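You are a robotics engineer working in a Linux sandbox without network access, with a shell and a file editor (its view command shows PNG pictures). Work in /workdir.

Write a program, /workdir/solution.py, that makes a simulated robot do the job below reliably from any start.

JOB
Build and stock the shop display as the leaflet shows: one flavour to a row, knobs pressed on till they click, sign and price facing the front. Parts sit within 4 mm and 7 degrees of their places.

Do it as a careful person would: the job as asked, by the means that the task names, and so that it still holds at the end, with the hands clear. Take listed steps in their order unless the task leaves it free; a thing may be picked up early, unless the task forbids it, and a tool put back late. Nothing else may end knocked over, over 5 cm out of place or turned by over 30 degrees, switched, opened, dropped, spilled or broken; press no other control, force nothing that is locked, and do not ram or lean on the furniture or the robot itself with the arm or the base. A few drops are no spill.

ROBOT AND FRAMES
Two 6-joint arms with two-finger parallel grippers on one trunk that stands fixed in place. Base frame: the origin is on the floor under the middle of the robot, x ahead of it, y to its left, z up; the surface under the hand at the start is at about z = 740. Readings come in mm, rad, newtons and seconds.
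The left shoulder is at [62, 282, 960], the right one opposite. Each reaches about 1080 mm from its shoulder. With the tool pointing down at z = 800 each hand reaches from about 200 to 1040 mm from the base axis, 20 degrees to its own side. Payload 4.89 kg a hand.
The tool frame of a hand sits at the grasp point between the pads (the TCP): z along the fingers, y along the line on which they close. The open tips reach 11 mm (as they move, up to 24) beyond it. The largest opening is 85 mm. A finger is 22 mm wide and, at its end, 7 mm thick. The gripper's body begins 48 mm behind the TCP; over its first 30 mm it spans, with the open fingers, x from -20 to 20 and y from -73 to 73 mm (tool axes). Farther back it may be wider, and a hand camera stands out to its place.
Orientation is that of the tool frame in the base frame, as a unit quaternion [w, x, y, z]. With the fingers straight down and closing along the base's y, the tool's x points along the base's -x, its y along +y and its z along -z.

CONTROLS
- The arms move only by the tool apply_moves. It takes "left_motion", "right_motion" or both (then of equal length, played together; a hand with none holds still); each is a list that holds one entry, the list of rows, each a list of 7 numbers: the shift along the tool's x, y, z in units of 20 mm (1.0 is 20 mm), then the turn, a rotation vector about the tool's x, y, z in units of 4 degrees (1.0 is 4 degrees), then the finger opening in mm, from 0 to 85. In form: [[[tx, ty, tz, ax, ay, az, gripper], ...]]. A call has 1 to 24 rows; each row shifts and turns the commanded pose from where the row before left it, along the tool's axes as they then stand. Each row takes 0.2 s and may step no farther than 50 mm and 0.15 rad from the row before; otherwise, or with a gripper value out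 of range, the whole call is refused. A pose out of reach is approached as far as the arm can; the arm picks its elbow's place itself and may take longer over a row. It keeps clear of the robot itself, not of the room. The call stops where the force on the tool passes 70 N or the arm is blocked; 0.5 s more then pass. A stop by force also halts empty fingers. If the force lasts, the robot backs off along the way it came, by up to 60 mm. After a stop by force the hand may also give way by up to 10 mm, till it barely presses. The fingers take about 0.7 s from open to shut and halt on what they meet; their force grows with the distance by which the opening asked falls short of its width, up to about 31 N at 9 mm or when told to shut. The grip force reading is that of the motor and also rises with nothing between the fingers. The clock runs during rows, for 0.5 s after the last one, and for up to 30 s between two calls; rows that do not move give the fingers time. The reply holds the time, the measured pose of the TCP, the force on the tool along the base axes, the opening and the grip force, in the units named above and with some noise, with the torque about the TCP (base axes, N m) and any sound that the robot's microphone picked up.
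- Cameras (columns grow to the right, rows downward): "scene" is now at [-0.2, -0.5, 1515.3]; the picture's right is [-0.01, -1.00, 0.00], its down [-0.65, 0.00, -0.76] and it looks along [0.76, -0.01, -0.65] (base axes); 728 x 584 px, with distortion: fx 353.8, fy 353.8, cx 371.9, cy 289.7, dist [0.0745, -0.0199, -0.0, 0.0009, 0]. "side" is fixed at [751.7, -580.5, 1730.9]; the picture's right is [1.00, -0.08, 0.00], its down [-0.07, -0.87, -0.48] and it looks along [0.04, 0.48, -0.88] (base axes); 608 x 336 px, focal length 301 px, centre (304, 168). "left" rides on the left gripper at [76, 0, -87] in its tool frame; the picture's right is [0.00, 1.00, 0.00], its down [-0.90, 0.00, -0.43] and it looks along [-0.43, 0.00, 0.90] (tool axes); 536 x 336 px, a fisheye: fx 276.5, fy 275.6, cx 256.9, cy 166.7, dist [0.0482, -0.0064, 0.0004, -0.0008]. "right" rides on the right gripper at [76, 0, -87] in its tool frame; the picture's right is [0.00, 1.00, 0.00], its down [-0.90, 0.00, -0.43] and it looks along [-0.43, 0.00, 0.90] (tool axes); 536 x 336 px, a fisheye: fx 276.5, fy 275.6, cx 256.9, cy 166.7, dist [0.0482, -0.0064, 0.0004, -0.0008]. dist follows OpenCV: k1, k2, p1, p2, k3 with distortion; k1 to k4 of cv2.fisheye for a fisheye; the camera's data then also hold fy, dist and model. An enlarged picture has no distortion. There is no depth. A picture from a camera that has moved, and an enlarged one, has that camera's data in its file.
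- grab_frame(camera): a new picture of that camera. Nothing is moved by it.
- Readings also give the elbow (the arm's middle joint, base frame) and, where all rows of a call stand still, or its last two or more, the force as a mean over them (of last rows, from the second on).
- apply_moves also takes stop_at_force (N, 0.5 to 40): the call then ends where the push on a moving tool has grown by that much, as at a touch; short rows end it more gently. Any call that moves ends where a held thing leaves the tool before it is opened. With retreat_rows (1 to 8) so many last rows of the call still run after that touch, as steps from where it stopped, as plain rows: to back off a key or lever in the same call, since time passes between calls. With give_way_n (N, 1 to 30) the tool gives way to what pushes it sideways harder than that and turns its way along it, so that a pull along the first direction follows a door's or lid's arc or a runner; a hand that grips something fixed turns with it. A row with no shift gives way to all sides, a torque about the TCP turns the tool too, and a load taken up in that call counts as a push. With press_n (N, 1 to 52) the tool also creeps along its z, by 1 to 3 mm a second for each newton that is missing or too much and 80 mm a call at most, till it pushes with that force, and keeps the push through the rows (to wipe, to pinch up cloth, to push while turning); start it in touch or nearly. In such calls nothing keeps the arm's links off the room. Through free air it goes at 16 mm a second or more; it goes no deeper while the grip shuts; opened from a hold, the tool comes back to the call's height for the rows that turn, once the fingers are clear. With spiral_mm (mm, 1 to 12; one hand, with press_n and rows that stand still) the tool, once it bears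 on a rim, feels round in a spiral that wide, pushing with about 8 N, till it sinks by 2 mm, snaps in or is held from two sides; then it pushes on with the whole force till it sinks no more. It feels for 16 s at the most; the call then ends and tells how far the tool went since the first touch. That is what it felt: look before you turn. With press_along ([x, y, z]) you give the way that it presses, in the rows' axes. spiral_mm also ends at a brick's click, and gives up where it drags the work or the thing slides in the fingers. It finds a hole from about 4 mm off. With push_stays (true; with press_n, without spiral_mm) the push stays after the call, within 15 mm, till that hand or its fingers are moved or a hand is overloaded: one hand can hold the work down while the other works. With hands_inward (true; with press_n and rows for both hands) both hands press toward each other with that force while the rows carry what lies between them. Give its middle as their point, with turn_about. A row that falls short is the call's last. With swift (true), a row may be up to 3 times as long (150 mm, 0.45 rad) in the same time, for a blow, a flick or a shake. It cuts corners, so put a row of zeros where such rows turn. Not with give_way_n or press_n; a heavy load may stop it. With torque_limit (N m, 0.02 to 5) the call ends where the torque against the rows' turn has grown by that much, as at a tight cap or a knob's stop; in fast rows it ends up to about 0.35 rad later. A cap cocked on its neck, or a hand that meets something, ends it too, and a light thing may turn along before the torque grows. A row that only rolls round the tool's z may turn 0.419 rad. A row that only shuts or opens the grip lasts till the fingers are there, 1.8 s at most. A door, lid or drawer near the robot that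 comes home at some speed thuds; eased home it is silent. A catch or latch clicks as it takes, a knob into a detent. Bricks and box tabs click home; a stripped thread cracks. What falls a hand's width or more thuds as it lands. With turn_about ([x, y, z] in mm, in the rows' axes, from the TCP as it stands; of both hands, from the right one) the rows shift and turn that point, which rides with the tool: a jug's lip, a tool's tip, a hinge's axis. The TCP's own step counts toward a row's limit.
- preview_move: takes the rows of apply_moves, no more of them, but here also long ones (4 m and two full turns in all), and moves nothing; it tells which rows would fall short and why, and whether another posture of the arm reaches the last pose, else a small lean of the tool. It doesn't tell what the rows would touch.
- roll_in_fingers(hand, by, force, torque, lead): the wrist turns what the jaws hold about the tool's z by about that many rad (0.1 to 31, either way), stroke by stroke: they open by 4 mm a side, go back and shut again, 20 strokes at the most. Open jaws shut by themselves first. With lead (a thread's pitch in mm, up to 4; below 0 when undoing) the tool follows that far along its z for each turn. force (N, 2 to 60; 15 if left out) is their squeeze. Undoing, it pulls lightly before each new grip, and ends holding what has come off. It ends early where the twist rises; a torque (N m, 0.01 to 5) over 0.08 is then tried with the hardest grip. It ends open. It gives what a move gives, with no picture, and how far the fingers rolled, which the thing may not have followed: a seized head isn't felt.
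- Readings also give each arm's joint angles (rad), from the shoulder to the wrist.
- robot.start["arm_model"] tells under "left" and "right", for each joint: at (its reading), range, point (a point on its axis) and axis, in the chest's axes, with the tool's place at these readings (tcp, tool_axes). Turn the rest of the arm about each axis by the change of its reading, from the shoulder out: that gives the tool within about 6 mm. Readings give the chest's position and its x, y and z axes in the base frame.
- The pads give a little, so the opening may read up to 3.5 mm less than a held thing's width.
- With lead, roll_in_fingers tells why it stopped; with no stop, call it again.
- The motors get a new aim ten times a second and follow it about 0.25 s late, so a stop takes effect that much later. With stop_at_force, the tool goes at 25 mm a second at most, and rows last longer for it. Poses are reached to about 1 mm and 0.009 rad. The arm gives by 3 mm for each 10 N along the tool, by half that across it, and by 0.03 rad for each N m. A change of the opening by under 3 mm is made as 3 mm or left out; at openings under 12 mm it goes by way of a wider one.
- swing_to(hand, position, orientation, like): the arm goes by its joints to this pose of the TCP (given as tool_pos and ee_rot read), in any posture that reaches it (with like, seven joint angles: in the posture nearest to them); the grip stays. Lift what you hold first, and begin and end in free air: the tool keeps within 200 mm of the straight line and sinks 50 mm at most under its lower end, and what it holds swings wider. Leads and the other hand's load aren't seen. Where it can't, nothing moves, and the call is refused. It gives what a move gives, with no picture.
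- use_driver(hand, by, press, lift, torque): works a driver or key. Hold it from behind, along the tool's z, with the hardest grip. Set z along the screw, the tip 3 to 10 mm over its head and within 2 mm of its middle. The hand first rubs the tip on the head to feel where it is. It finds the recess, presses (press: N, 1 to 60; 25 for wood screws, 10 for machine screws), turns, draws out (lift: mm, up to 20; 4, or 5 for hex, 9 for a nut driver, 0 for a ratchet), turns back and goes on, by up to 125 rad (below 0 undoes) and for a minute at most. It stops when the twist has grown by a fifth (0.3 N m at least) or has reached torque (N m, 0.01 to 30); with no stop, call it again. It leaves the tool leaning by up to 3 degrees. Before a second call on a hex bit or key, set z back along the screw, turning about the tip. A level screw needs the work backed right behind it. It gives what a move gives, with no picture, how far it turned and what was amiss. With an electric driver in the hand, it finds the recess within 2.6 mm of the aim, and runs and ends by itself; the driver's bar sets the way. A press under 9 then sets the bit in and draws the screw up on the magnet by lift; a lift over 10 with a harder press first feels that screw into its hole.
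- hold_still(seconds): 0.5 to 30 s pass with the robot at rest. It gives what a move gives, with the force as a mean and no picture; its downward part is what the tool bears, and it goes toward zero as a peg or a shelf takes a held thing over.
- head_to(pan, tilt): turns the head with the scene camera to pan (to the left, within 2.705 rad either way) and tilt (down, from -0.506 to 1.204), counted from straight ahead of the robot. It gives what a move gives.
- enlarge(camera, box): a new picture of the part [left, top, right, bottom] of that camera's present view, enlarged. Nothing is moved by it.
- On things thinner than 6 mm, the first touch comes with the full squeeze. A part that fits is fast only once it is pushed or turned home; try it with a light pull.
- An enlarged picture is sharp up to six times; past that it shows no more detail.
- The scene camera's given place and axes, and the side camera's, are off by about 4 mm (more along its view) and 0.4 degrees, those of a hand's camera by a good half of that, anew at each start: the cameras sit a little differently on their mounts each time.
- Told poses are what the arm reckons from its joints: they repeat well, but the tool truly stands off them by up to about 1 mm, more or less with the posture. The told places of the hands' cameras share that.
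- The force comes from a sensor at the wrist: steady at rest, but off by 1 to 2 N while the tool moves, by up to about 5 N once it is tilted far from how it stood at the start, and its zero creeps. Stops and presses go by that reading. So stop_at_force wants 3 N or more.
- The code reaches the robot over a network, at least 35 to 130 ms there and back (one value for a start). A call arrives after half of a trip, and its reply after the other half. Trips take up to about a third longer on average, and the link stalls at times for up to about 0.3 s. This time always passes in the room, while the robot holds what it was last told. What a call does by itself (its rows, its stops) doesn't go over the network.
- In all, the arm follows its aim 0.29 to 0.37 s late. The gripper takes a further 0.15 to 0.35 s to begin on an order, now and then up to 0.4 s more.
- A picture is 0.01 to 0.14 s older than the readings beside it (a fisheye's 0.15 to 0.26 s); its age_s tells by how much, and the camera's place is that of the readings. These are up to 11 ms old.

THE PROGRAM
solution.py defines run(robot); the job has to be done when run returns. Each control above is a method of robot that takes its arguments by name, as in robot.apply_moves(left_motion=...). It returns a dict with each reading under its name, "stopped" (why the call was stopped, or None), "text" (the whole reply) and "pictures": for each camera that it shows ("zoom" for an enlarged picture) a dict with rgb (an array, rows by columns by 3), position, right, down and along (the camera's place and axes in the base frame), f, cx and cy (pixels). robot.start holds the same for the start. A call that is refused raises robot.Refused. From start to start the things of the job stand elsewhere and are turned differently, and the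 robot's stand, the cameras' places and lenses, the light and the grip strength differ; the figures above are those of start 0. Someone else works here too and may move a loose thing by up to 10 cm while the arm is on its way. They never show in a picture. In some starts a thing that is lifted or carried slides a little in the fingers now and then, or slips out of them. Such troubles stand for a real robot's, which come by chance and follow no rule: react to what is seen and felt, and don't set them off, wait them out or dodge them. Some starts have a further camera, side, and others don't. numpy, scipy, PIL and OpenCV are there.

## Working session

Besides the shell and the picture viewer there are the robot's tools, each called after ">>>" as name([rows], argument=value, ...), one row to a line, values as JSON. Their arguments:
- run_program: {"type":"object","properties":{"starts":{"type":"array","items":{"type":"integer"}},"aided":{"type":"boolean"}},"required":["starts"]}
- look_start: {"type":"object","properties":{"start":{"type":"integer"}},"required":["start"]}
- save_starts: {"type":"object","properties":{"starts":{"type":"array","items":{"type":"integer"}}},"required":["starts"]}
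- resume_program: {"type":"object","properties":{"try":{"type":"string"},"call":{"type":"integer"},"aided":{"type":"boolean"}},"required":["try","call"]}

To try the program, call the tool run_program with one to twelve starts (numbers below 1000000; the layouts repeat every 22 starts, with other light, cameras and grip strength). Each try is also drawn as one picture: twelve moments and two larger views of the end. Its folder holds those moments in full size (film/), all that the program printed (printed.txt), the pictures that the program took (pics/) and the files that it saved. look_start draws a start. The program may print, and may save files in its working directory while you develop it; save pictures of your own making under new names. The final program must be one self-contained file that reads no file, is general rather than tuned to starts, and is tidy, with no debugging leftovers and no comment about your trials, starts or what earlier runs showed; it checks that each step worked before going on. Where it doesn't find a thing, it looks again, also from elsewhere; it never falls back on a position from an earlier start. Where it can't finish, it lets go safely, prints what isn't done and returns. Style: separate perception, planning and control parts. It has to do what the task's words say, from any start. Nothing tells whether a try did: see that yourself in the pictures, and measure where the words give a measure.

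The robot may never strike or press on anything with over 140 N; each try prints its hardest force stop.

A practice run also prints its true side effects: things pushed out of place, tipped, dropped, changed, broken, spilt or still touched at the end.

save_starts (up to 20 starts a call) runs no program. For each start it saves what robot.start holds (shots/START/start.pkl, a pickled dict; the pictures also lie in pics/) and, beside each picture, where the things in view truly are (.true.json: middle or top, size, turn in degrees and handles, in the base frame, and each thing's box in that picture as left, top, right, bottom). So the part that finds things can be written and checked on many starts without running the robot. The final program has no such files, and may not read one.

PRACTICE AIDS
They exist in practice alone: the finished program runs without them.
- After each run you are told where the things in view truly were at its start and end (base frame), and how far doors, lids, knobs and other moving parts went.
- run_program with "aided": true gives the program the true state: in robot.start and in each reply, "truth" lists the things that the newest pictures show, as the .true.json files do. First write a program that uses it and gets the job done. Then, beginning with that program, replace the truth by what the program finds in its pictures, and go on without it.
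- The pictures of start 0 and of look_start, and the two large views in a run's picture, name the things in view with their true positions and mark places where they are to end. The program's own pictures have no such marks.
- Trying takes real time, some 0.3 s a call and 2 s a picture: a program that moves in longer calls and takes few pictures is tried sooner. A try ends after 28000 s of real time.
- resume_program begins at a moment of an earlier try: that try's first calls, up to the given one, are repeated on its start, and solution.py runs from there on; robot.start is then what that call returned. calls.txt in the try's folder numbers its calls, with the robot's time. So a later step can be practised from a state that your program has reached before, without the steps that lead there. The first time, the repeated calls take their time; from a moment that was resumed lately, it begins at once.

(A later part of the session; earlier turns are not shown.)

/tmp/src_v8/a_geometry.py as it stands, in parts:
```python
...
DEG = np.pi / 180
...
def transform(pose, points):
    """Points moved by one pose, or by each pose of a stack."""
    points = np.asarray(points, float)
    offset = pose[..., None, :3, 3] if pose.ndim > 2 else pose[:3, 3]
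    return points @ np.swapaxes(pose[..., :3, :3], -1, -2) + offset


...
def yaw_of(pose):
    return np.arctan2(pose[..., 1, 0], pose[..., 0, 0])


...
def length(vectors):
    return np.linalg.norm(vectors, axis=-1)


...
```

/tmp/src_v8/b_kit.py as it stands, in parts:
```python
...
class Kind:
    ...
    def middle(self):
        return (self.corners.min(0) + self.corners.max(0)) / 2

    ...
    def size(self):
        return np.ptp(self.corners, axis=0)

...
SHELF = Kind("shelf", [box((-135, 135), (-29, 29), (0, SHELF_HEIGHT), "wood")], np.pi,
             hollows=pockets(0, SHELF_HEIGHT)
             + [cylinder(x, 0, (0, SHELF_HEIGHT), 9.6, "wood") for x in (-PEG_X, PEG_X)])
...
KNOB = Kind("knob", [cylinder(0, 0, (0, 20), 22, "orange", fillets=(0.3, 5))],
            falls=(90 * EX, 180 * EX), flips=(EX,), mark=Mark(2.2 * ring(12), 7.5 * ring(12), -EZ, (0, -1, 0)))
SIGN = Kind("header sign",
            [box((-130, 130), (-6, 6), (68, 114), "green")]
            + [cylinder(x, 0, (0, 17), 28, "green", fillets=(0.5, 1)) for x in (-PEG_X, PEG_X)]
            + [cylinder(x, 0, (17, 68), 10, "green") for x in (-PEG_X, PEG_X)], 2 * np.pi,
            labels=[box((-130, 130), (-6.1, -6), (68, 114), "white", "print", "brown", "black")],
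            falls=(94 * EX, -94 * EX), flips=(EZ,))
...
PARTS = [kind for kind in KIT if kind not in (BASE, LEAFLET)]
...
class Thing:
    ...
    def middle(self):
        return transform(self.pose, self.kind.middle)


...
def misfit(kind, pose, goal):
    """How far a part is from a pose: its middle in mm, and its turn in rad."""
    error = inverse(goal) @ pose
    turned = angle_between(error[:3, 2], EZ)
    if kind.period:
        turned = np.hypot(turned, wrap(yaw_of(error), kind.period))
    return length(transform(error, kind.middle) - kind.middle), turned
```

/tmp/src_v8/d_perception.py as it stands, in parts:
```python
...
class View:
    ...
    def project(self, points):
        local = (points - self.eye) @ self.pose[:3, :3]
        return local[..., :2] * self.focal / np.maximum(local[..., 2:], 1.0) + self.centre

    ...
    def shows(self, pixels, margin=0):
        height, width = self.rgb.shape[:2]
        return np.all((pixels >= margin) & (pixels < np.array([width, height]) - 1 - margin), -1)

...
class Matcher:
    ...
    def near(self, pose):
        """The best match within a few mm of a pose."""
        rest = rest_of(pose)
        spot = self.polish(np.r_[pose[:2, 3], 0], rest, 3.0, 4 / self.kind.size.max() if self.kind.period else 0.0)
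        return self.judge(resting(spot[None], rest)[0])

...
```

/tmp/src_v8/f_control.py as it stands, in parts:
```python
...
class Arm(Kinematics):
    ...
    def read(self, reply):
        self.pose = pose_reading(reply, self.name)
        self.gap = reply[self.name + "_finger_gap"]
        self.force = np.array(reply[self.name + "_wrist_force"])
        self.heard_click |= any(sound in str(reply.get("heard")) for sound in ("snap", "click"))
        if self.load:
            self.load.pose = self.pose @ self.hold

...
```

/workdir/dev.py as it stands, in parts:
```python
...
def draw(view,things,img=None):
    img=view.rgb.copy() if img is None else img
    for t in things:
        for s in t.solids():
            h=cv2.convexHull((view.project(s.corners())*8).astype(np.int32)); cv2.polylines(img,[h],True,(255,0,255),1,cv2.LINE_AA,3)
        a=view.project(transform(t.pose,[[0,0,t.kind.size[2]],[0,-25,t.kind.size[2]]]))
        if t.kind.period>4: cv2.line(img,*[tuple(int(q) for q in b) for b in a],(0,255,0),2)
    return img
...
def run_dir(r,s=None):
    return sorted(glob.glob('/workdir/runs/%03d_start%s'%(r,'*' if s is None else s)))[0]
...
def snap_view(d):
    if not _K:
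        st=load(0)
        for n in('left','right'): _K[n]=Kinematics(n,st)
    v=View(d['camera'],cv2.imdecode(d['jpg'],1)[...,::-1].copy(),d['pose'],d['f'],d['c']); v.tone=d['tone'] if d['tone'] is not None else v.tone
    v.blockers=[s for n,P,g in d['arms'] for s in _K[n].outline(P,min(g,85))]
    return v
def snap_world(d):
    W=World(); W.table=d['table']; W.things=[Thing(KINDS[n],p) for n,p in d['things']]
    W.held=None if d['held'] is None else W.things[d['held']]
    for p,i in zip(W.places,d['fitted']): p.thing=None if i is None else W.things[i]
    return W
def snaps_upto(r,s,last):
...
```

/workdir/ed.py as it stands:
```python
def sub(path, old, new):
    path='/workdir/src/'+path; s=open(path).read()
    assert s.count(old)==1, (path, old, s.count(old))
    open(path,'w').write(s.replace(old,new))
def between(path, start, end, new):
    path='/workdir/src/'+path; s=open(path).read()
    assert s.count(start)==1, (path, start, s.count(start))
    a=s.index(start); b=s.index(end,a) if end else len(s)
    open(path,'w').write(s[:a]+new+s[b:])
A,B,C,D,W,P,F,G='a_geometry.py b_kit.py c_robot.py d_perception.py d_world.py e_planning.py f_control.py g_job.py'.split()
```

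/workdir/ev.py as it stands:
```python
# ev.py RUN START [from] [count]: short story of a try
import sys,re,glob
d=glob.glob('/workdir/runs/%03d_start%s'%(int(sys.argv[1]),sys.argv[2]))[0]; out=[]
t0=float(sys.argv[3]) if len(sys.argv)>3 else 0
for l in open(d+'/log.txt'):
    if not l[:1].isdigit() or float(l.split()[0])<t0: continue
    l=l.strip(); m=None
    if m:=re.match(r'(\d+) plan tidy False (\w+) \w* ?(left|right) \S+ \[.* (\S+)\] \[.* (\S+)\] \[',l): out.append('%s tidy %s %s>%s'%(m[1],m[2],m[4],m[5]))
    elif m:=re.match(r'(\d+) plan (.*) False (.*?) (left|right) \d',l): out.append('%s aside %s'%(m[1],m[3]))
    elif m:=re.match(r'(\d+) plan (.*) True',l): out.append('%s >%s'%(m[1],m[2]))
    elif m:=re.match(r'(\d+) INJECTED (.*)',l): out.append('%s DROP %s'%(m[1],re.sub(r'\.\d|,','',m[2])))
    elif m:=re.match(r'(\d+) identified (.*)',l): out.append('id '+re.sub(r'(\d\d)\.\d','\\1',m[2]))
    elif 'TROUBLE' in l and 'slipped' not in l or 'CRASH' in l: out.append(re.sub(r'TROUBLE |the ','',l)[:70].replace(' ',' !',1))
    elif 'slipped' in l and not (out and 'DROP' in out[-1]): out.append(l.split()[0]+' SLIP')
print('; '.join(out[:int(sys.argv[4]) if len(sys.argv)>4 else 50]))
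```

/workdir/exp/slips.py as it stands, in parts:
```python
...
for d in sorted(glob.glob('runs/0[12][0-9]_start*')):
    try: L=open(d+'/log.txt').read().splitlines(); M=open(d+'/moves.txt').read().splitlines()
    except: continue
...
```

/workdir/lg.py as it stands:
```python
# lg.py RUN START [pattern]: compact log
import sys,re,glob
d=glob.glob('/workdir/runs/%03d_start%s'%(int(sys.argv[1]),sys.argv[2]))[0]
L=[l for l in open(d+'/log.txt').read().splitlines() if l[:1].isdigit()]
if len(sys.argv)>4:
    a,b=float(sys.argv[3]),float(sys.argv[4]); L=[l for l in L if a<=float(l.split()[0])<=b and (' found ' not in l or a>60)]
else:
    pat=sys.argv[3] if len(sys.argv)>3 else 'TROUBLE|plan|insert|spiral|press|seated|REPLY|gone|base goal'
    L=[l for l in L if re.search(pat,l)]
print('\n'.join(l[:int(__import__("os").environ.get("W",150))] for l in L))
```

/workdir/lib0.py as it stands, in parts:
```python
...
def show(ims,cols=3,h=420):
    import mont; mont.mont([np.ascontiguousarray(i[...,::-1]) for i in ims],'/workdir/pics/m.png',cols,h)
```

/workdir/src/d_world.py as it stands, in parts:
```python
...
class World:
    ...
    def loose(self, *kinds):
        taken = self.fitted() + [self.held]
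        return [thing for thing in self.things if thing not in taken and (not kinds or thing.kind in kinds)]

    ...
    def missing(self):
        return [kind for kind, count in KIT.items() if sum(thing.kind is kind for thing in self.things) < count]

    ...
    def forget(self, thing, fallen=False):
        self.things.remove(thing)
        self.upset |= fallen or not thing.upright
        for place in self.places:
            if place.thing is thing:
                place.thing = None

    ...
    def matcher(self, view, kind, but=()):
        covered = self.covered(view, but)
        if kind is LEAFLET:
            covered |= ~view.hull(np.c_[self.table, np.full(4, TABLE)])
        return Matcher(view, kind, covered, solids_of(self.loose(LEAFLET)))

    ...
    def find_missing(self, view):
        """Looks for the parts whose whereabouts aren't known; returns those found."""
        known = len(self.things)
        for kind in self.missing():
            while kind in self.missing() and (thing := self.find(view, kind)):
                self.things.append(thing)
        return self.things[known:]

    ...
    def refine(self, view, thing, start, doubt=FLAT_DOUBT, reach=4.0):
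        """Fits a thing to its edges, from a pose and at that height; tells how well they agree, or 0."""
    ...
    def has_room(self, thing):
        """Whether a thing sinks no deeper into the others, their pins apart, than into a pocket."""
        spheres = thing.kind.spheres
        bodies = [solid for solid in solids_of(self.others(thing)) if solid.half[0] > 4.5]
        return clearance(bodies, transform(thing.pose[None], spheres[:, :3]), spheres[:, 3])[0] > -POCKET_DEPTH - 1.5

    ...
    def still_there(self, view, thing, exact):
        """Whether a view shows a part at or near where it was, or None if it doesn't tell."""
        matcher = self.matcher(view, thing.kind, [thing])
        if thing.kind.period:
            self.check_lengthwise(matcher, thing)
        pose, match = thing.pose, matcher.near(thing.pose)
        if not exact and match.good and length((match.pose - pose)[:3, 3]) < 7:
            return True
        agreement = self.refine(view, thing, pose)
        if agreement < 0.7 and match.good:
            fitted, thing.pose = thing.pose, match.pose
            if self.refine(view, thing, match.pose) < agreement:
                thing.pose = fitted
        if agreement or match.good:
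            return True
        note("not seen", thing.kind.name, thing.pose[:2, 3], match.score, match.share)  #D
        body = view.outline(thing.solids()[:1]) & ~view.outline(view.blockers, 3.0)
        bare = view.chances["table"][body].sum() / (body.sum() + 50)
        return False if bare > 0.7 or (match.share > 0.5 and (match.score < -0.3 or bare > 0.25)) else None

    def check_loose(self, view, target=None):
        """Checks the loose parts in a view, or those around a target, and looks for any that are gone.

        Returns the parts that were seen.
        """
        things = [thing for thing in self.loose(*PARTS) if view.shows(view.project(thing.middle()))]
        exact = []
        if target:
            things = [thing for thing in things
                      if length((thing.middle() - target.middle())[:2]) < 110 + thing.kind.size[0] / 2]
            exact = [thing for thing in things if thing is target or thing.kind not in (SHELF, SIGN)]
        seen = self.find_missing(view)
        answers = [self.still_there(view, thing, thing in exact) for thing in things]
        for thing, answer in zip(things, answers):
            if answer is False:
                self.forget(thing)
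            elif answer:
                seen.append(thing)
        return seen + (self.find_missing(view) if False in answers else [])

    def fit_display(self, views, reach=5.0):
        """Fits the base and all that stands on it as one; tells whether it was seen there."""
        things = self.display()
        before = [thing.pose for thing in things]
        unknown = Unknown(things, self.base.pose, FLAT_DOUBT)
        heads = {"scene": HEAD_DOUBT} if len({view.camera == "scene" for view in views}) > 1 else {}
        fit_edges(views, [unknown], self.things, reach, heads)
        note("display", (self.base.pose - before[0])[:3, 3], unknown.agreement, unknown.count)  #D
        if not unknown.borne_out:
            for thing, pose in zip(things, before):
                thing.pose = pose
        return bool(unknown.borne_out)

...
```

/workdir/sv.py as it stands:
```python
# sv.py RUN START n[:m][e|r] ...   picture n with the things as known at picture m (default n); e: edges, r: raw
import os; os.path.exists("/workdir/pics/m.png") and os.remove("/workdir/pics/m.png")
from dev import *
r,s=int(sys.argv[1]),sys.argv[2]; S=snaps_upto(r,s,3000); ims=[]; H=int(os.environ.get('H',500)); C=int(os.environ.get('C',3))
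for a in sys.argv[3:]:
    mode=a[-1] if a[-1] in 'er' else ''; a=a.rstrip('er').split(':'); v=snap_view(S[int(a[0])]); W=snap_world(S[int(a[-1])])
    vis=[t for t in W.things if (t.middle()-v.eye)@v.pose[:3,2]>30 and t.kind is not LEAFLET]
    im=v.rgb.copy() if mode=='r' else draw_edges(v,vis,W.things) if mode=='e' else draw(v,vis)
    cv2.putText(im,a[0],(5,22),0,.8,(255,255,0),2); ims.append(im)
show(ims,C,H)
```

View /workdir/runs/029_start267/film.png

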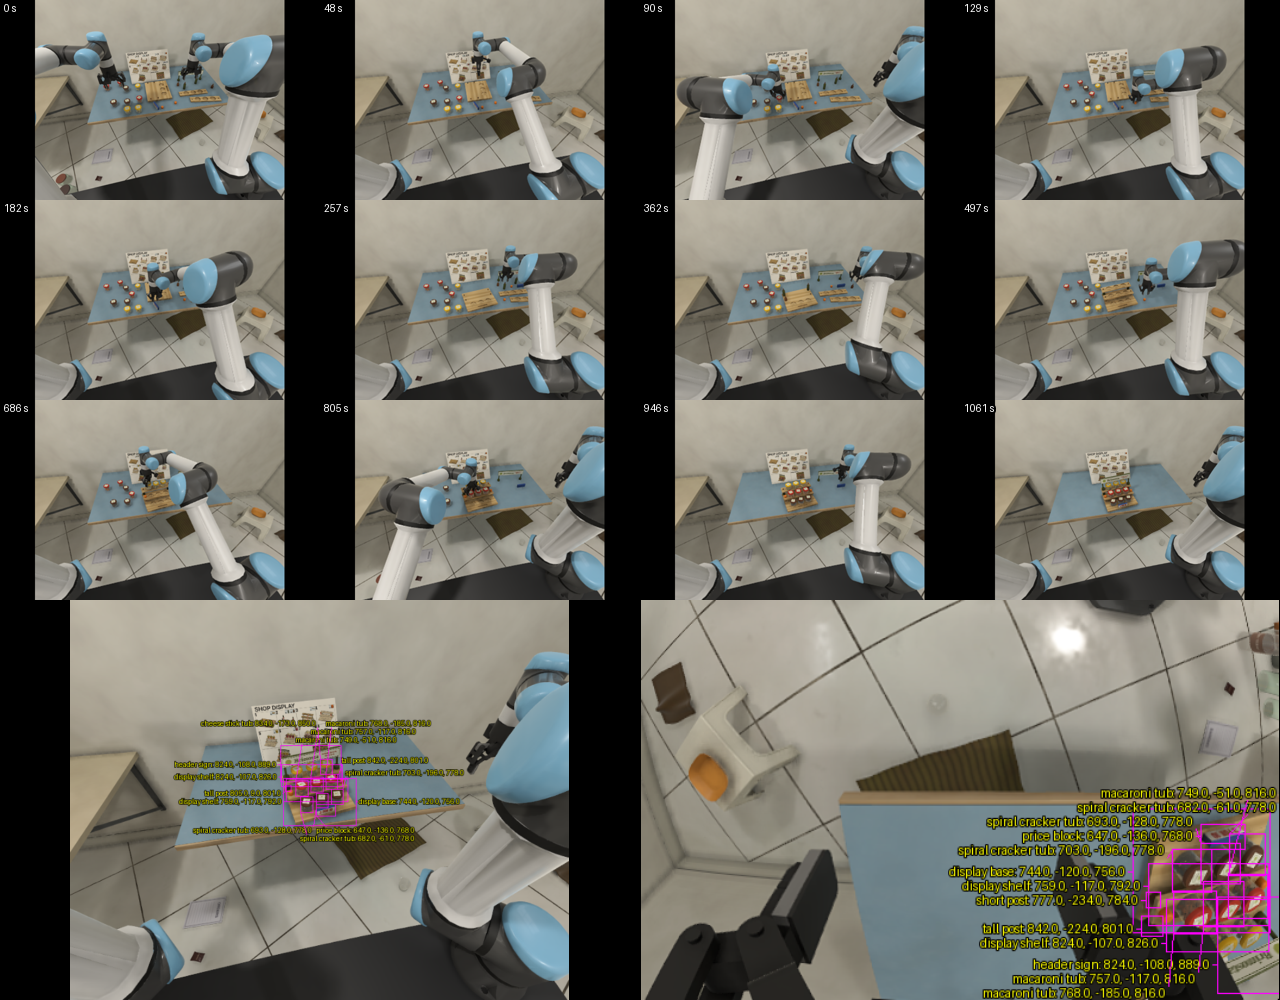

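```bash
cd /workdir && python3 ev.py 29 261; python3 lg.py 29 261 "sign|REPLY" | cut -c1-170 | head -60
```

```text
id short post up 1.00 [1021 -493 764]; id price block up 1.00 [811 199 756]; 176 >left tall post; 210 >right tall post; 254 >left short post; 296 aside header sign; 331 >right short post; 365 >middle shelf; 407 >top shelf; 456 >left knob; 494 >right knob; 530 >right yellow tub; 578 >middle yellow tub; 627 >left yellow tub; 671 >right red tub; 717 >middle red tub; 756 >left red tub; 796 >right brown tub; 836 >middle brown tub; 873 >left brown tub; 917 >price block; 955 !no header sign is to be found; id header sign up -0.07 [829 -301 751]; 975 tidy header -0.1>-0.1; id header sign up -0.07 [813 -471 751]; 1027 tidy header -0.1>1.0; 1063 >header sign
7 found header sign [950.9 -438.8 740.0] 0.81 0.96
46 found header sign [952.2 -442.7 740.0] 0.81 0.96
296 plan right short post False header sign right 1.92 [5.5 0.0 0.0]
307   along header sign [37.9 0.8] 0.97 134 0.74 123
312   along header sign [-82.9 0.2] 0.98 88 0.97 80
315 gripped header sign 12.20 [-0.2 -0.1 -0.2]
322   fit header sign 0.98 57 [0.6 -0.1 -0.1 0.3 -0.2 0.1]
488 REPLY None {'heard': 'snap'}
523 REPLY None {'heard': 'snap'}
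808 not seen header sign [827.0 -269.9] 0.29 0.89
955 TROUBLE no header sign is to be found 
975   lies header sign [829.5 -301.2 751.2] -0.07 0.89 527 0.78 0.00
975   lies header sign [829.5 -301.2 751.2] -0.07 0.90 528 -0.05 0.00
975   lies header sign [829.5 -301.1 751.1] -0.09 0.91 597 0.79 0.00
975   lies header sign [829.5 -301.1 751.0] -0.09 0.91 598 -0.06 0.00
975   lies header sign [829.5 -301.2 751.2] -0.07 0.90 527 0.78 0.00
975   lies header sign [829.5 -301.2 751.2] -0.07 0.90 528 -0.05 0.00
975   lies header sign [829.5 -301.1 751.0] -0.09 0.91 597 0.79 0.00
975   lies header sign [829.5 -301.1 751.0] -0.09 0.91 598 -0.06 0.00
975 identified header sign up -0.07 [829.5 -301.2 751.2]
975 plan tidy False header sign right 5.79 [-0.1 1.0 -0.1] [-1.0 0.0 -0.1] [870.2 -471.3 755.2]
998 gripped header sign 9.90 [0.4 0.1 0.7]
1005   fit header sign 0.44 80 [0.5 0.2 -0.1 -0.0 -0.2 -1.0]
1005   fit header sign 0.71 85 [2.0 -0.3 -13.4 -0.2 -2.6 -0.8]
1005   fit header sign 0.64 97 [2.0 -1.2 -19.7 -0.1 0.1 -0.9]
1005   fit header sign 0.84 87 [0.0 0.5 0.1 -4.1 -11.2 -0.5]
1005   fit header sign 0.84 87 [0.0 0.5 0.1 -4.1 -11.2 -0.5]
1005   fit header sign 0.85 87 [0.1 0.5 0.1 -4.2 -11.2 -0.5]
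1005   fit header sign 0.67 87 [-0.0 -0.2 -0.1 -0.2 -11.1 -0.9]
1005   fit header sign 0.44 86 [3.1 0.8 -14.1 -1.0 -12.7 1.3]
1005   fit header sign 0.82 89 [3.7 0.6 -5.1 -3.7 -18.8 0.3]
1005   fit header sign 0.30 89 [-15.4 0.1 -4.8 -0.3 -9.0 -0.9]
1005   fit header sign 0.33 51 [14.1 0.8 -1.2 -0.1 0.7 -0.6]
1005   fit header sign 0.35 158 [-19.9 -0.3 -13.2 -1.6 -51.3 2.8]
1005   fit header sign 0.16 79 [26.1 0.6 -2.3 -0.0 -10.7 0.4]
1005   fit header sign 0.25 150 [-33.0 -0.4 -4.9 0.0 -36.1 0.1]
1005   fit header sign 0.34 98 [35.5 2.4 5.5 -2.2 4.7 0.4]
1005   fit header sign 0.33 87 [-44.4 -2.2 8.6 -0.1 8.6 -0.7]
1005   fit header sign 0.16 74 [41.1 0.2 -0.8 0.7 -2.0 -3.5]
1005   fit header sign 0.13 125 [-56.2 -2.6 -4.6 0.0 -20.3 1.2]
1005   fit header sign 0.02 94 [53.8 0.2 2.5 -0.1 -1.6 -0.0]
1027   lies header sign [813.8 -471.9 751.2] -0.07 0.94 602 0.81 0.00
1027   lies header sign [813.8 -471.9 751.2] -0.07 0.94 602 -0.05 0.00
1027   lies header sign [813.8 -471.9 750.9] -0.09 0.94 611 0.82 0.00
1027   lies header sign [813.8 -471.9 750.9] -0.09 0.95 612 -0.05 0.00
1027   lies header sign [813.8 -471.9 751.2] -0.07 0.94 602 0.81 0.00
1027   lies header sign [813.8 -471.9 751.2] -0.07 0.94 601 -0.05 0.00
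1027   lies header sign [813.8 -471.9 750.9] -0.09 0.94 611 0.82 0.00
1027   lies header sign [813.8 -471.9 750.9] -0.09 0.95 612 -0.05 0.00
1027   lies header sign [813.8 -471.9 751.1] -0.07 0.94 602 0.81 0.00
1027   lies header sign [813.8 -471.9 751.1] -0.07 0.94 602 -0.05 0.00
1027   lies header sign [813.8 -471.9 750.9] -0.09 0.95 611 0.82 0.00
1027   lies header sign [813.8 -471.9 750.9] -0.09 0.95 612 -0.05 0.00
1027 identified header sign up -0.07 [813.8 -471.9 751.1]
1027 plan tidy False header sign right 7.20 [-1.0 0.0 -0.1] [0.0 0.0 1.0] [855.4 -457.3 740.0]
1042 gripped header sign 9.90 [-0.1 -0.6 -1.0]
1054   fit header sign 0.22 78 [0.6 -1.1 -0.3 0.2 -0.7 -1.0]
1054   fit header sign 0.35 86 [-0.2 -1.9 -8.2 0.5 -2.5 -3.5]
1054   fit header sign 0.34 93 [-1.5 -1.1 -20.6 0.3 -3.0 -2.0]
1054   fit header sign 0.47 76 [2.0 -3.0 -1.8 1.7 -0.0 -10.9]
```

```bash
cd /workdir && cat > exp/watch.py <<'E'
# watch.py RUN START KINDPREFIX t0 t1: crops of every picture that should show the thing
from dev import *
r,s,name,t0,t1=int(sys.argv[1]),sys.argv[2],sys.argv[3],float(sys.argv[4]),float(sys.argv[5])
T={int(l.split()[2]):float(l.split()[0]) for l in open(run_dir(r,s)+'/log.txt') if ' pic ' in l}
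ns=[n for n in T if t0<=T[n]<=t1]; S=snaps_upto(r,s,max(ns)); ims=[]
t=[t for t in snap_world(S[ns[0]]).things if t.kind.name.startswith(name)][int(os.environ.get('I',0))]; print(t.pose.round(1))
for n in ns:
    v=snap_view(S[n])
    if (t.middle()-v.eye)@v.pose[:3,2]>30 and v.shows(v.project(transform(t.pose,t.kind.corners))).mean()>.3:
        im=draw(v,[t]); cv2.putText(im,'%d t%d'%(n,T[n]),(5,40),0,1.4,(255,255,0),3); ims.append(im)
k=int(os.environ.get('N',20)); print(len(ims)); ims=[ims[int(i)] for i in np.linspace(0,len(ims)-1,min(k,len(ims)))]
show(ims,5,260)
E
python3 -m exp.watch 29 261 header 331 810
```

```text
[[ 1.000e+00 -1.000e-01  0.000e+00  8.288e+02]
 [ 1.000e-01  1.000e+00  0.000e+00 -2.747e+02]
 [ 0.000e+00  0.000e+00  1.000e+00  7.400e+02]
 [ 0.000e+00  0.000e+00  0.000e+00  1.000e+00]]
32
```

View /workdir/pics/m.png

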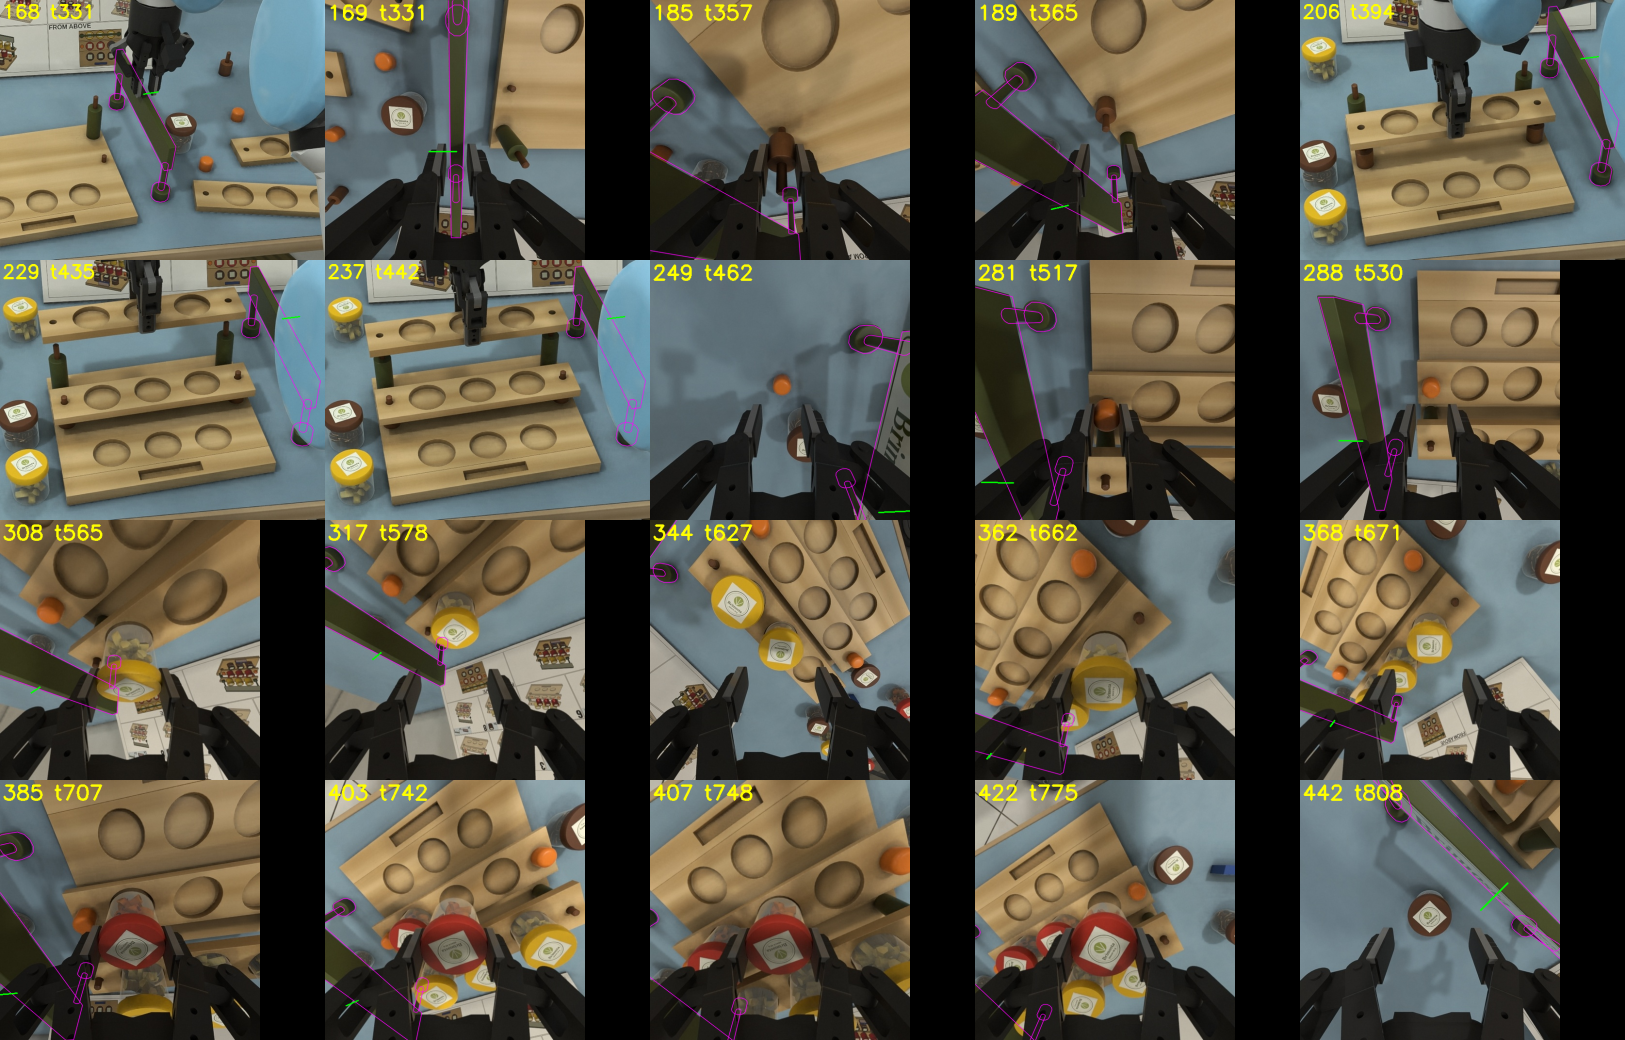

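```bash
cd /workdir && cat > /tmp/h.py <<'E'
from dev import *
S=snaps_upto(29,261,450); last=None
for n in sorted(S):
    p=[p for k,p in S[n]['things'] if k=='header sign']
    if p and (last is None or np.abs(p[0]-last).max()>.01): print(n,p[0][:3,3].round(1),round(yaw_of(p[0])/DEG,1))
    if p: last=p[0]
E
python3 -c "exec(open('/tmp/h.py').read())"; H=620 C=2 python3 sv.py 29 261 442r 442e
```

```text
8 [ 950.9 -438.8  740. ] -89.6
22 [ 952.2 -442.7  740. ] -89.7
53 [ 952.3 -442.7  740. ] -89.8
69 [ 952.4 -442.1  740. ] -89.7
89 [ 952.4 -442.7  740.1] -89.7
156 [ 952.  -442.8  740.1] -89.7
162 [ 827.7 -275.6  776.5] 5.2
168 [ 828.8 -274.7  740. ] 5.5
171 [ 828.8 -275.   740. ] 5.7
251 [ 827.  -269.9  740. ] 8.2
```

View /workdir/pics/m.png

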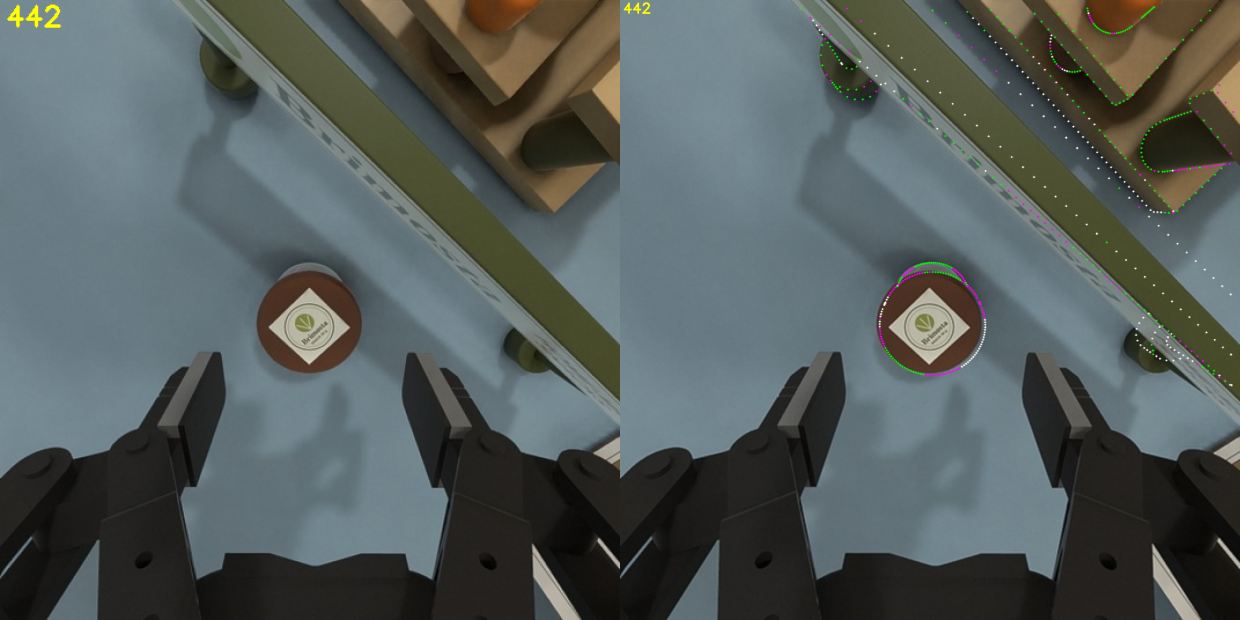

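```bash
cd /workdir && cat exp/moved.py; cat > /tmp/h.py <<'E'
from dev import *
S=snaps_upto(29,261,450)
for n in (249,442):
    W=snap_world(S[n]); v=snap_view(S[n]); t=[t for t in W.things if t.kind is SIGN][0]
    t.pose=[p for k,p in S[171]['things'] if k=='header sign'][0]
    m=W.matcher(v,SIGN,[t]).near(t.pose); print(n,m.score,m.share,misfit(SIGN,m.pose,t.pose)); p=t.pose
    print(W.refine(v,t,t.pose),misfit(SIGN,t.pose,p))
E
python3 -c "exec(open('/tmp/h.py').read())"
```

```text
from dev import *
log=[]
def note(*a): log.append(a)
import dev; dev.note=note
for d in sorted(glob.glob('/workdir/runs/02[%s]_start*'%sys.argv[1])):
    r,s=int(d.split('/')[-1][:3]),d.split('start')[-1]
    if not os.path.exists(d+'/snaps.pkl'): continue
    S=snaps(r,s); tests=0
    for n,e in S.items():
        if n<30 or e['table'] is None: continue
        W=snap_world(e); v=None
        tool=min((a[1] for a in e['arms']),key=lambda p:p[2,3])
        for t in W.loose(SHELF,SIGN,PRICE):
            if length((t.middle()-tool[:3,3])[:2])>110+t.kind.size[0]/2 or tool[2,3]>1000: continue
            v=v or snap_view(e)
            if not v.shows(v.project(t.middle())): continue
            p=t.pose; log.clear(); W.check_lengthwise(W.matcher(v,t.kind,[t]),t); tests+=1
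            if t.pose is not p: print(r,s,n,e['camera'],t.kind.name,(inverse(p)@t.pose)[:2,3].round(),np.round(log[-1][3:],2),flush=True)
    print('done',r,s,tests,end='; ',flush=True)
249 0.18334593443364441 0.31853844890142397 (np.float64(1.997450347497967), np.float64(0.024710514128815197))
0.8631578947368421 (np.float64(5.469647799555728), np.float64(0.043912797238883965))
442 -0.0067802242838117975 0.9211464928633062 (np.float64(3.092265893401235), np.float64(0.011404852674496447))
0.8888888888888888 (np.float64(1.3188687317482504), np.float64(0.0005980893568207993))
```

```bash
cd /workdir && python3 - <<'E'
from ed import *
sub(W,'''        agreement = self.refine(view, thing, pose)
        if agreement < 0.7 and match.good:''','''        agreement = self.refine(view, thing, pose) if exact or match.share > 0.5 else 0.0
        if agreement < 0.7 and match.good:''')
between(W,'    def check_loose(self','    def fit_display(','''    def check_loose(self, view, target=None):
        """Checks the loose parts in a view, or those around a target, and looks for any that are gone.

        Returns the parts that were seen.  A part that seems gone at a mere glance is kept as an obstacle, in doubt.
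        """
        things = [thing for thing in self.loose(*PARTS) if view.shows(view.project(thing.middle()))]
        exact = []
        if target:
            things = [thing for thing in things
                      if length((thing.middle() - target.middle())[:2]) < 110 + thing.kind.size[0] / 2]
            exact = [thing for thing in things if thing is target or thing.kind not in (SHELF, SIGN)]
        seen = self.find_missing(view)
        answers = {thing: self.still_there(view, thing, thing in exact) for thing in things}
        gone = [thing for thing in things if answers[thing] is False]
        for thing in gone:
            self.forget(thing)
        seen += self.find_missing(view) if gone else []
        for thing in gone if target or view.camera != "scene" else ():
            if thing is not target and thing.kind in self.missing() and self.has_room(thing):
                thing.sure = False
                self.things.append(thing)
        return seen + [thing for thing in things if answers[thing]]

''')
E
cat > /tmp/h.py <<'E'
from dev import *
import dev
dev.note=lambda *a:print(*a)
S=snaps_upto(29,261,450)
for n in (249,442):
    W=snap_world(S[n]); v=snap_view(S[n]); t=[t for t in W.things if t.kind is SIGN][0]; p=t.pose
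    tg=min(W.loose(KNOB,BROWN_TUB),key=lambda t:length(t.middle()-S[n]['arms'][1][1][:3,3]))
    print([x.kind.name for x in W.check_loose(v,tg)],t in W.things,t.sure,misfit(SIGN,t.pose,p))
E
python3 -c "exec(open('/tmp/h.py').read())"; grep -h "not seen" runs/02[89]_*/log.txt | awk '$NF>0.3' | head -40
```

```text
not seen header sign [ 828.78228344 -275.01817566] 0.18334593443364441 0.31853844890142397
['brown tub', 'knob'] True True (np.float64(1.1390860892859593e-13), np.float64(1.0800431900374799e-20))
not seen header sign [ 827.02330706 -269.88858082] 0.2793282048643667 0.9126490478106175
['brown tub'] True False (np.float64(5.72808364556973e-14), np.float64(8.837594628866428e-20))
461 not seen knob [880.9 -473.6] -0.87 1.00
96 not seen knob [691.7 -17.0] -0.60 0.60
728 not seen red tub [716.4 449.2] -0.24 1.00
93 not seen knob [635.2 -49.4] -0.60 0.60
354 not seen yellow tub [800.6 198.1] -0.44 0.77
808 not seen header sign [827.0 -269.9] 0.29 0.89
1063 not seen header sign [855.9 -456.5] 0.16 0.99
426 not seen header sign [962.8 -439.3] 0.06 0.85
770 not seen yellow tub [627.2 156.2] -0.36 1.00
```

```bash
cd /workdir && for f in $(grep -l "not seen knob.*-0.60 0.60" runs/02[89]_*/log.txt); do echo $f; grep -n "knob\|price" $f | head -24 | cut -c1-150; done
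```

```text
runs/028_start241/log.txt
18:8 found price block [678.3 53.6 740.0] 1.00 1.00
23:8 found knob [692.2 -20.8 740.0] 0.99 1.00
24:8 found knob [695.8 -112.7 740.0] 0.99 1.00
47:48 found price block [677.5 57.3 740.0] 1.00 1.00
52:48 found knob [691.6 -17.0 740.0] 0.99 1.00
53:48 found knob [695.6 -109.1 740.0] 0.99 1.00
57:72   lies price block [677.9 57.0 756.0] 1.00 0.97 271 0.93 0.00
58:72   lies price block [677.9 57.0 756.0] -1.00 0.97 271 0.78 -0.00
59:72   lies price block [677.9 57.0 756.0] -1.00 0.97 271 0.94 0.00
60:72   lies price block [677.9 57.0 756.0] 1.00 0.97 271 0.77 -0.03
61:72   lies price block [677.9 56.9 755.4] 1.00 0.99 284 0.93 0.00
62:72   lies price block [677.9 56.9 755.4] -1.00 0.99 284 0.78 0.00
63:72   lies price block [677.9 56.9 755.4] -1.00 0.99 284 0.94 0.00
64:72   lies price block [677.9 56.9 755.4] 1.00 0.99 284 0.77 -0.02
65:72   lies price block [677.9 57.0 756.0] 1.00 0.99 272 0.93 0.00
66:72   lies price block [677.9 57.0 756.0] -1.00 0.99 272 0.78 -0.00
67:72   lies price block [677.9 57.0 756.0] -1.00 0.99 272 0.94 0.00
68:72   lies price block [677.9 57.0 756.0] 1.00 0.99 272 0.77 -0.03
69:72   lies price block [677.9 56.9 755.4] 1.00 0.98 281 0.93 0.00
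70:72   lies price block [677.9 56.9 755.4] -1.00 0.98 281 0.78 0.00
71:72   lies price block [677.9 56.9 755.4] -1.00 0.98 281 0.94 0.00
72:72   lies price block [677.9 56.9 755.4] 1.00 0.98 281 0.77 -0.02
73:72   lies price block [677.9 57.0 756.0] -1.00 0.98 271 0.94 0.00
74:72   lies price block [677.9 57.0 756.0] 1.00 0.98 271 0.77 -0.03
runs/028_start255/log.txt
18:8 found price block [777.4 212.2 740.0] 0.96 0.99
23:8 found knob [639.9 -48.9 740.0] 0.99 1.00
24:8 found knob [685.7 0.4 740.0] 0.98 1.00
47:47 found price block [771.1 213.0 740.0] 0.98 0.99
52:47 found knob [635.0 -48.8 740.0] 0.99 1.00
53:47 found knob [680.5 0.8 740.0] 0.98 1.00
57:71   lies price block [771.4 213.6 756.0] 1.00 0.93 332 0.92 0.00
58:71   lies price block [771.4 213.6 756.0] -1.00 0.93 332 0.49 0.00
59:71   lies price block [771.4 213.6 756.0] -1.00 0.93 332 0.93 0.00
60:71   lies price block [771.4 213.6 756.0] 1.00 0.93 332 0.48 0.00
61:71   lies price block [771.3 213.7 757.6] 1.00 0.94 332 0.89 0.00
62:71   lies price block [771.3 213.7 757.6] -1.00 0.94 332 0.48 0.00
63:71   lies price block [771.3 213.7 757.6] -1.00 0.94 332 0.90 0.00
64:71   lies price block [771.3 213.7 757.6] 1.00 0.94 332 0.43 0.00
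65:71   lies price block [771.4 213.6 756.0] 1.00 0.93 332 0.92 0.00
66:71   lies price block [771.4 213.6 756.0] -1.00 0.93 332 0.49 0.00
67:71   lies price block [771.4 213.6 756.0] -1.00 0.93 332 0.93 0.00
68:71   lies price block [771.4 213.6 756.0] 1.00 0.93 332 0.48 0.00
69:71   lies price block [771.3 213.7 757.6] 1.00 0.94 332 0.89 0.00
70:71   lies price block [771.3 213.7 757.6] -1.00 0.94 332 0.47 0.00
71:71   lies price block [771.3 213.7 757.6] -1.00 0.94 332 0.90 0.00
72:71   lies price block [771.3 213.7 757.6] 1.00 0.94 332 0.44 0.00
73:71   lies price block [771.4 213.6 756.0] -1.00 0.93 332 0.93 0.00
74:71   lies price block [771.4 213.6 756.0] 1.00 0.93 332 0.48 0.00
```

```bash
cd /workdir && cat src/a_geometry.py build.py; python3 build.py final; awk 'length>120{print FILENAME": "FNR": "length}' solution.py | wc -l; python3 - <<'E'
import ast,re,collections
s=open('solution.py').read(); t=ast.parse(s)
names=collections.Counter(re.findall(r'[A-Za-z_]\w*',s))
for n in ast.walk(t):
    if isinstance(n,(ast.FunctionDef,ast.ClassDef)) and names[n.name]<2: print('unused',n.name)
for n,c in names.items():
    if c==1 and n.isupper() and len(n)>2: print('once',n)
for f in ast.walk(t):
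    if isinstance(f,ast.FunctionDef):
        st={x.id for x in ast.walk(f) if isinstance(x,ast.Name) and isinstance(x.ctx,ast.Store)}|{a.arg for a in f.args.args}
        ld={x.id for x in ast.walk(f) if isinstance(x,ast.Name) and isinstance(x.ctx,ast.Load)}
        if st-ld-{'_','self'}: print(f.name,st-ld-{'_','self'})
E
```

```text
"""Build and stock the shop display shown on the leaflet.

The file has five parts: geometry, models of the kit and the robot, perception,
planning and control.  Lengths are in mm and angles in rad; poses are 4 x 4 matrices.
"""
import itertools
from dataclasses import dataclass, replace
from functools import cached_property, lru_cache

import cv2
import numpy as np
from scipy.spatial.transform import Rotation

# ======================================================================================
# Geometry
# ======================================================================================

DEG = np.pi / 180
EX, EY, EZ = np.eye(3)


def first_of(options):
    """The first of the options that is not None, or None."""
    return next(filter(None, options), None)


def make_pose(position=(0, 0, 0), rotation=None):
    pose = np.eye(4)
    pose[:3, 3] = position
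    if rotation is not None:
        pose[:3, :3] = rotation
    return pose


def shift(x=0.0, y=0.0, z=0.0):
    return make_pose((x, y, z))


def turn(rotvec, about=(0, 0, 0)):
    rotation = Rotation.from_rotvec(rotvec).as_matrix()
    return make_pose(about - rotation @ about, rotation)


def small_motion(steps):
    """Poses from rows of a shift and a rotation vector."""
    poses = np.tile(np.eye(4), steps.shape[:-1] + (1, 1))
    poses[..., :3, 3], poses[..., :3, :3] = steps[..., :3], Rotation.from_rotvec(steps[..., 3:]).as_matrix()
    return poses


def raised(poses, height):
    return shift(z=height) @ poses


def inverse(pose):
    return np.linalg.inv(pose)


def transform(pose, points):
    """Points moved by one pose, or by each pose of a stack."""
    points = np.asarray(points, float)
    offset = pose[..., None, :3, 3] if pose.ndim > 2 else pose[:3, 3]
    return points @ np.swapaxes(pose[..., :3, :3], -1, -2) + offset


def rotvec_of(pose):
    return Rotation.from_matrix(pose[..., :3, :3]).as_rotvec()


def yaw_of(pose):
    return np.arctan2(pose[..., 1, 0], pose[..., 0, 0])


def wrap(angle, period=2 * np.pi):
    return (angle + period / 2) % period - period / 2


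def length(vectors):
    return np.linalg.norm(vectors, axis=-1)


def unit(vectors):
    return vectors / np.maximum(length(vectors)[..., None], 1e-9)


def dot(a, b):
    return np.sum(a * b, axis=-1)


def angle_between(a, b):
    return np.arctan2(length(np.cross(a, b)), dot(a, b))


def swing(a, b):
    """Rotation vector of the shortest turn from direction a to direction b."""
    return unit(np.cross(a, b)) * angle_between(a, b)


def spread(half, step):
    """Evenly spaced values from -half to half, no farther apart than step."""
    count = int(np.ceil(2 * half / step - 1e-6)) + 1
    return np.linspace(-half, half, count) if count > 1 else np.zeros(1)


def lattice(*axes):
    return np.stack(np.meshgrid(*axes, indexing="ij"), -1).reshape(-1, len(axes))


def ring(count):
    angles = (np.arange(count) + 0.5) * 2 * np.pi / count
    return np.stack([np.cos(angles), np.sin(angles), np.zeros(count)], -1)


def circle(centre, radius):
    """A polygon around a point, seen from above."""
    return centre[:2] + radius * ring(8)[:, :2]


@dataclass(eq=False)
class Solid:
    """A box, or a cylinder along its own z."""
    pose: np.ndarray
    half: np.ndarray
    round: bool = False
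    colours: tuple = ()
    fillets: tuple = (0.0, 0.0)

    def moved(self, pose):
        return Solid(pose @ self.pose, self.half, self.round, self.colours, self.fillets)

    def grown(self, margin):
        return Solid(self.pose, self.half + margin, self.round)

    def corners(self):
        if self.round:
            local = np.vstack([ring(12) + EZ, ring(12) - EZ])
        else:
            local = lattice(*[(-1, 1)] * 3)
        return transform(self.pose, local * self.half)

    def lowest(self):
        drops = np.abs(self.pose[2, :3]) * self.half
        return self.pose[2, 3] - drops[2] - (length(drops[:2]) if self.round else drops[:2].sum())

    def distance(self, points):
        gap = np.abs(transform(inverse(self.pose), points))
        if self.round:
            gap = np.stack([length(gap[:, :2]), gap[:, 2]], -1) - self.half[1:]
        else:
            gap = gap - self.half
        return length(np.maximum(gap, 0)) + np.minimum(gap.max(-1), 0)

    def hides(self, eye, points, grow=0.0):
        """Whether the solid, grown by a margin, lies between the eye and each point."""
        back = inverse(self.pose)
        start = transform(back, eye)
        ray = transform(back, points) - start
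        ray = np.where(np.abs(ray) < 1e-9, 1e-9, ray)
        half = self.half + grow
        low, high = (-half - start) / ray, (half - start) / ray
        enter, leave = np.minimum(low, high), np.maximum(low, high)
        if self.round:
            a, b = dot(ray[:, :2], ray[:, :2]), ray[:, :2] @ start[:2]
            square = b * b - a * (start[:2] @ start[:2] - half[0] ** 2)
            root = np.sqrt(np.maximum(square, 0))
            enter[:, 0], leave[:, 0] = (-b - root) / a, (-b + root) / a
        enter, leave = enter.max(-1), leave.min(-1)
        return (enter < leave) & (enter < 1) & (enter > 0)

    def spheres(self, spacing=1.7):
        """Rows of centre and radius that fill the solid, its corners included."""
        radius = self.half.min()
        step = max(spacing * radius, 6.0)
        centres = lattice(*[spread(half - radius, step) for half in self.half])
        if self.round:
            centres = centres[length(centres[:, :2]) <= self.half[0] - radius + 1e-6]
        corners = self.corners()
        return np.vstack([np.c_[transform(self.pose, centres), np.full(len(centres), radius)],
                          np.c_[corners, np.zeros(len(corners))]])


def box(xs, ys, zs, *colours, fillet=0.0):
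    spans = np.array([xs, ys, zs], float)
    return Solid(make_pose(spans.mean(1)), np.abs(spans[:, 1] - spans[:, 0]) / 2, False, colours,
                 (fillet, fillet))


def cylinder(x, y, zs, diameter, *colours, fillets=(0.0, 0.0)):
    half = np.array([diameter, diameter, zs[1] - zs[0]]) / 2
    return Solid(shift(x, y, np.mean(zs)), half, True, colours, fillets)


def bar(start, end, width, depth=None):
    """A cylinder from start to end or, given a depth, a box."""
    start, end = np.asarray(start, float), np.asarray(end, float)
    along = end - start
    pose = make_pose((start + end) / 2) @ turn(swing(EZ, along * np.sign(along[2] or 1)))
    return Solid(pose, np.array([width, depth or width, length(along)]) / 2, depth is None)


def hidden(solids, eye, points, grow=0.0):
    """Whether any of the solids lies between the eye and each point."""
    result = np.zeros(len(points), bool)
    rays = unit(points - eye)
    for solid in solids:
        middle = solid.pose[:3, 3] - eye
        reach = length(solid.half + grow)
        near = np.flatnonzero((middle @ middle - (rays @ middle) ** 2 < reach ** 2) & ~result)
        if len(near):
            result[near] = solid.hides(eye, points[near], grow)
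    return result


def clearance(solids, centres, radii, limit=30.0):
    """Least gap, up to limit, between the solids and each set of spheres in a stack."""
    count, size = centres.shape[:2]
    points, radii = centres.reshape(-1, 3), np.tile(radii, count)
    gaps = np.full(len(points), limit)
    bounds = [(corners.min(0) - 1, corners.max(0) + 1) for corners in (s.corners() for s in solids)]
    top = max((high[2] for _, high in bounds), default=-np.inf)
    low_ones = np.flatnonzero(points[:, 2] - radii < top + limit)
    points, radii = points[low_ones], radii[low_ones]
    x, y, z = points.T
    reach = radii + limit
    for solid, (low, high) in zip(solids, bounds):
        near = np.flatnonzero((y + reach > low[1]) & (y - reach < high[1]) & (x + reach > low[0])
                              & (x - reach < high[0]) & (z - reach < high[2]))
        if len(near):
            found = solid.distance(points[near]) - radii[near]
            gaps[low_ones[near]] = np.minimum(gaps[low_ones[near]], found)
    return gaps.reshape(count, size).min(1)
import glob,sys
final=len(sys.argv)>1 and sys.argv[1]=='final'
s=''.join(open(f).read() for f in sorted(glob.glob('/workdir/src/*.py')) if not(final and 'z_debug' in f))
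if final: s=''.join(l for l in s.splitlines(True) if not l.rstrip().endswith('#D'))
compile(s,'solution.py','exec'); open('/workdir/solution.py','w').write(s); print(s.count('\n'),'lines')
2682 lines
17
unused run
once BORDER_TRANSPARENT
once RETR_EXTERNAL
once CHAIN_APPROX_NONE
once BORDER_REPLICATE
insert {'touched'}
```

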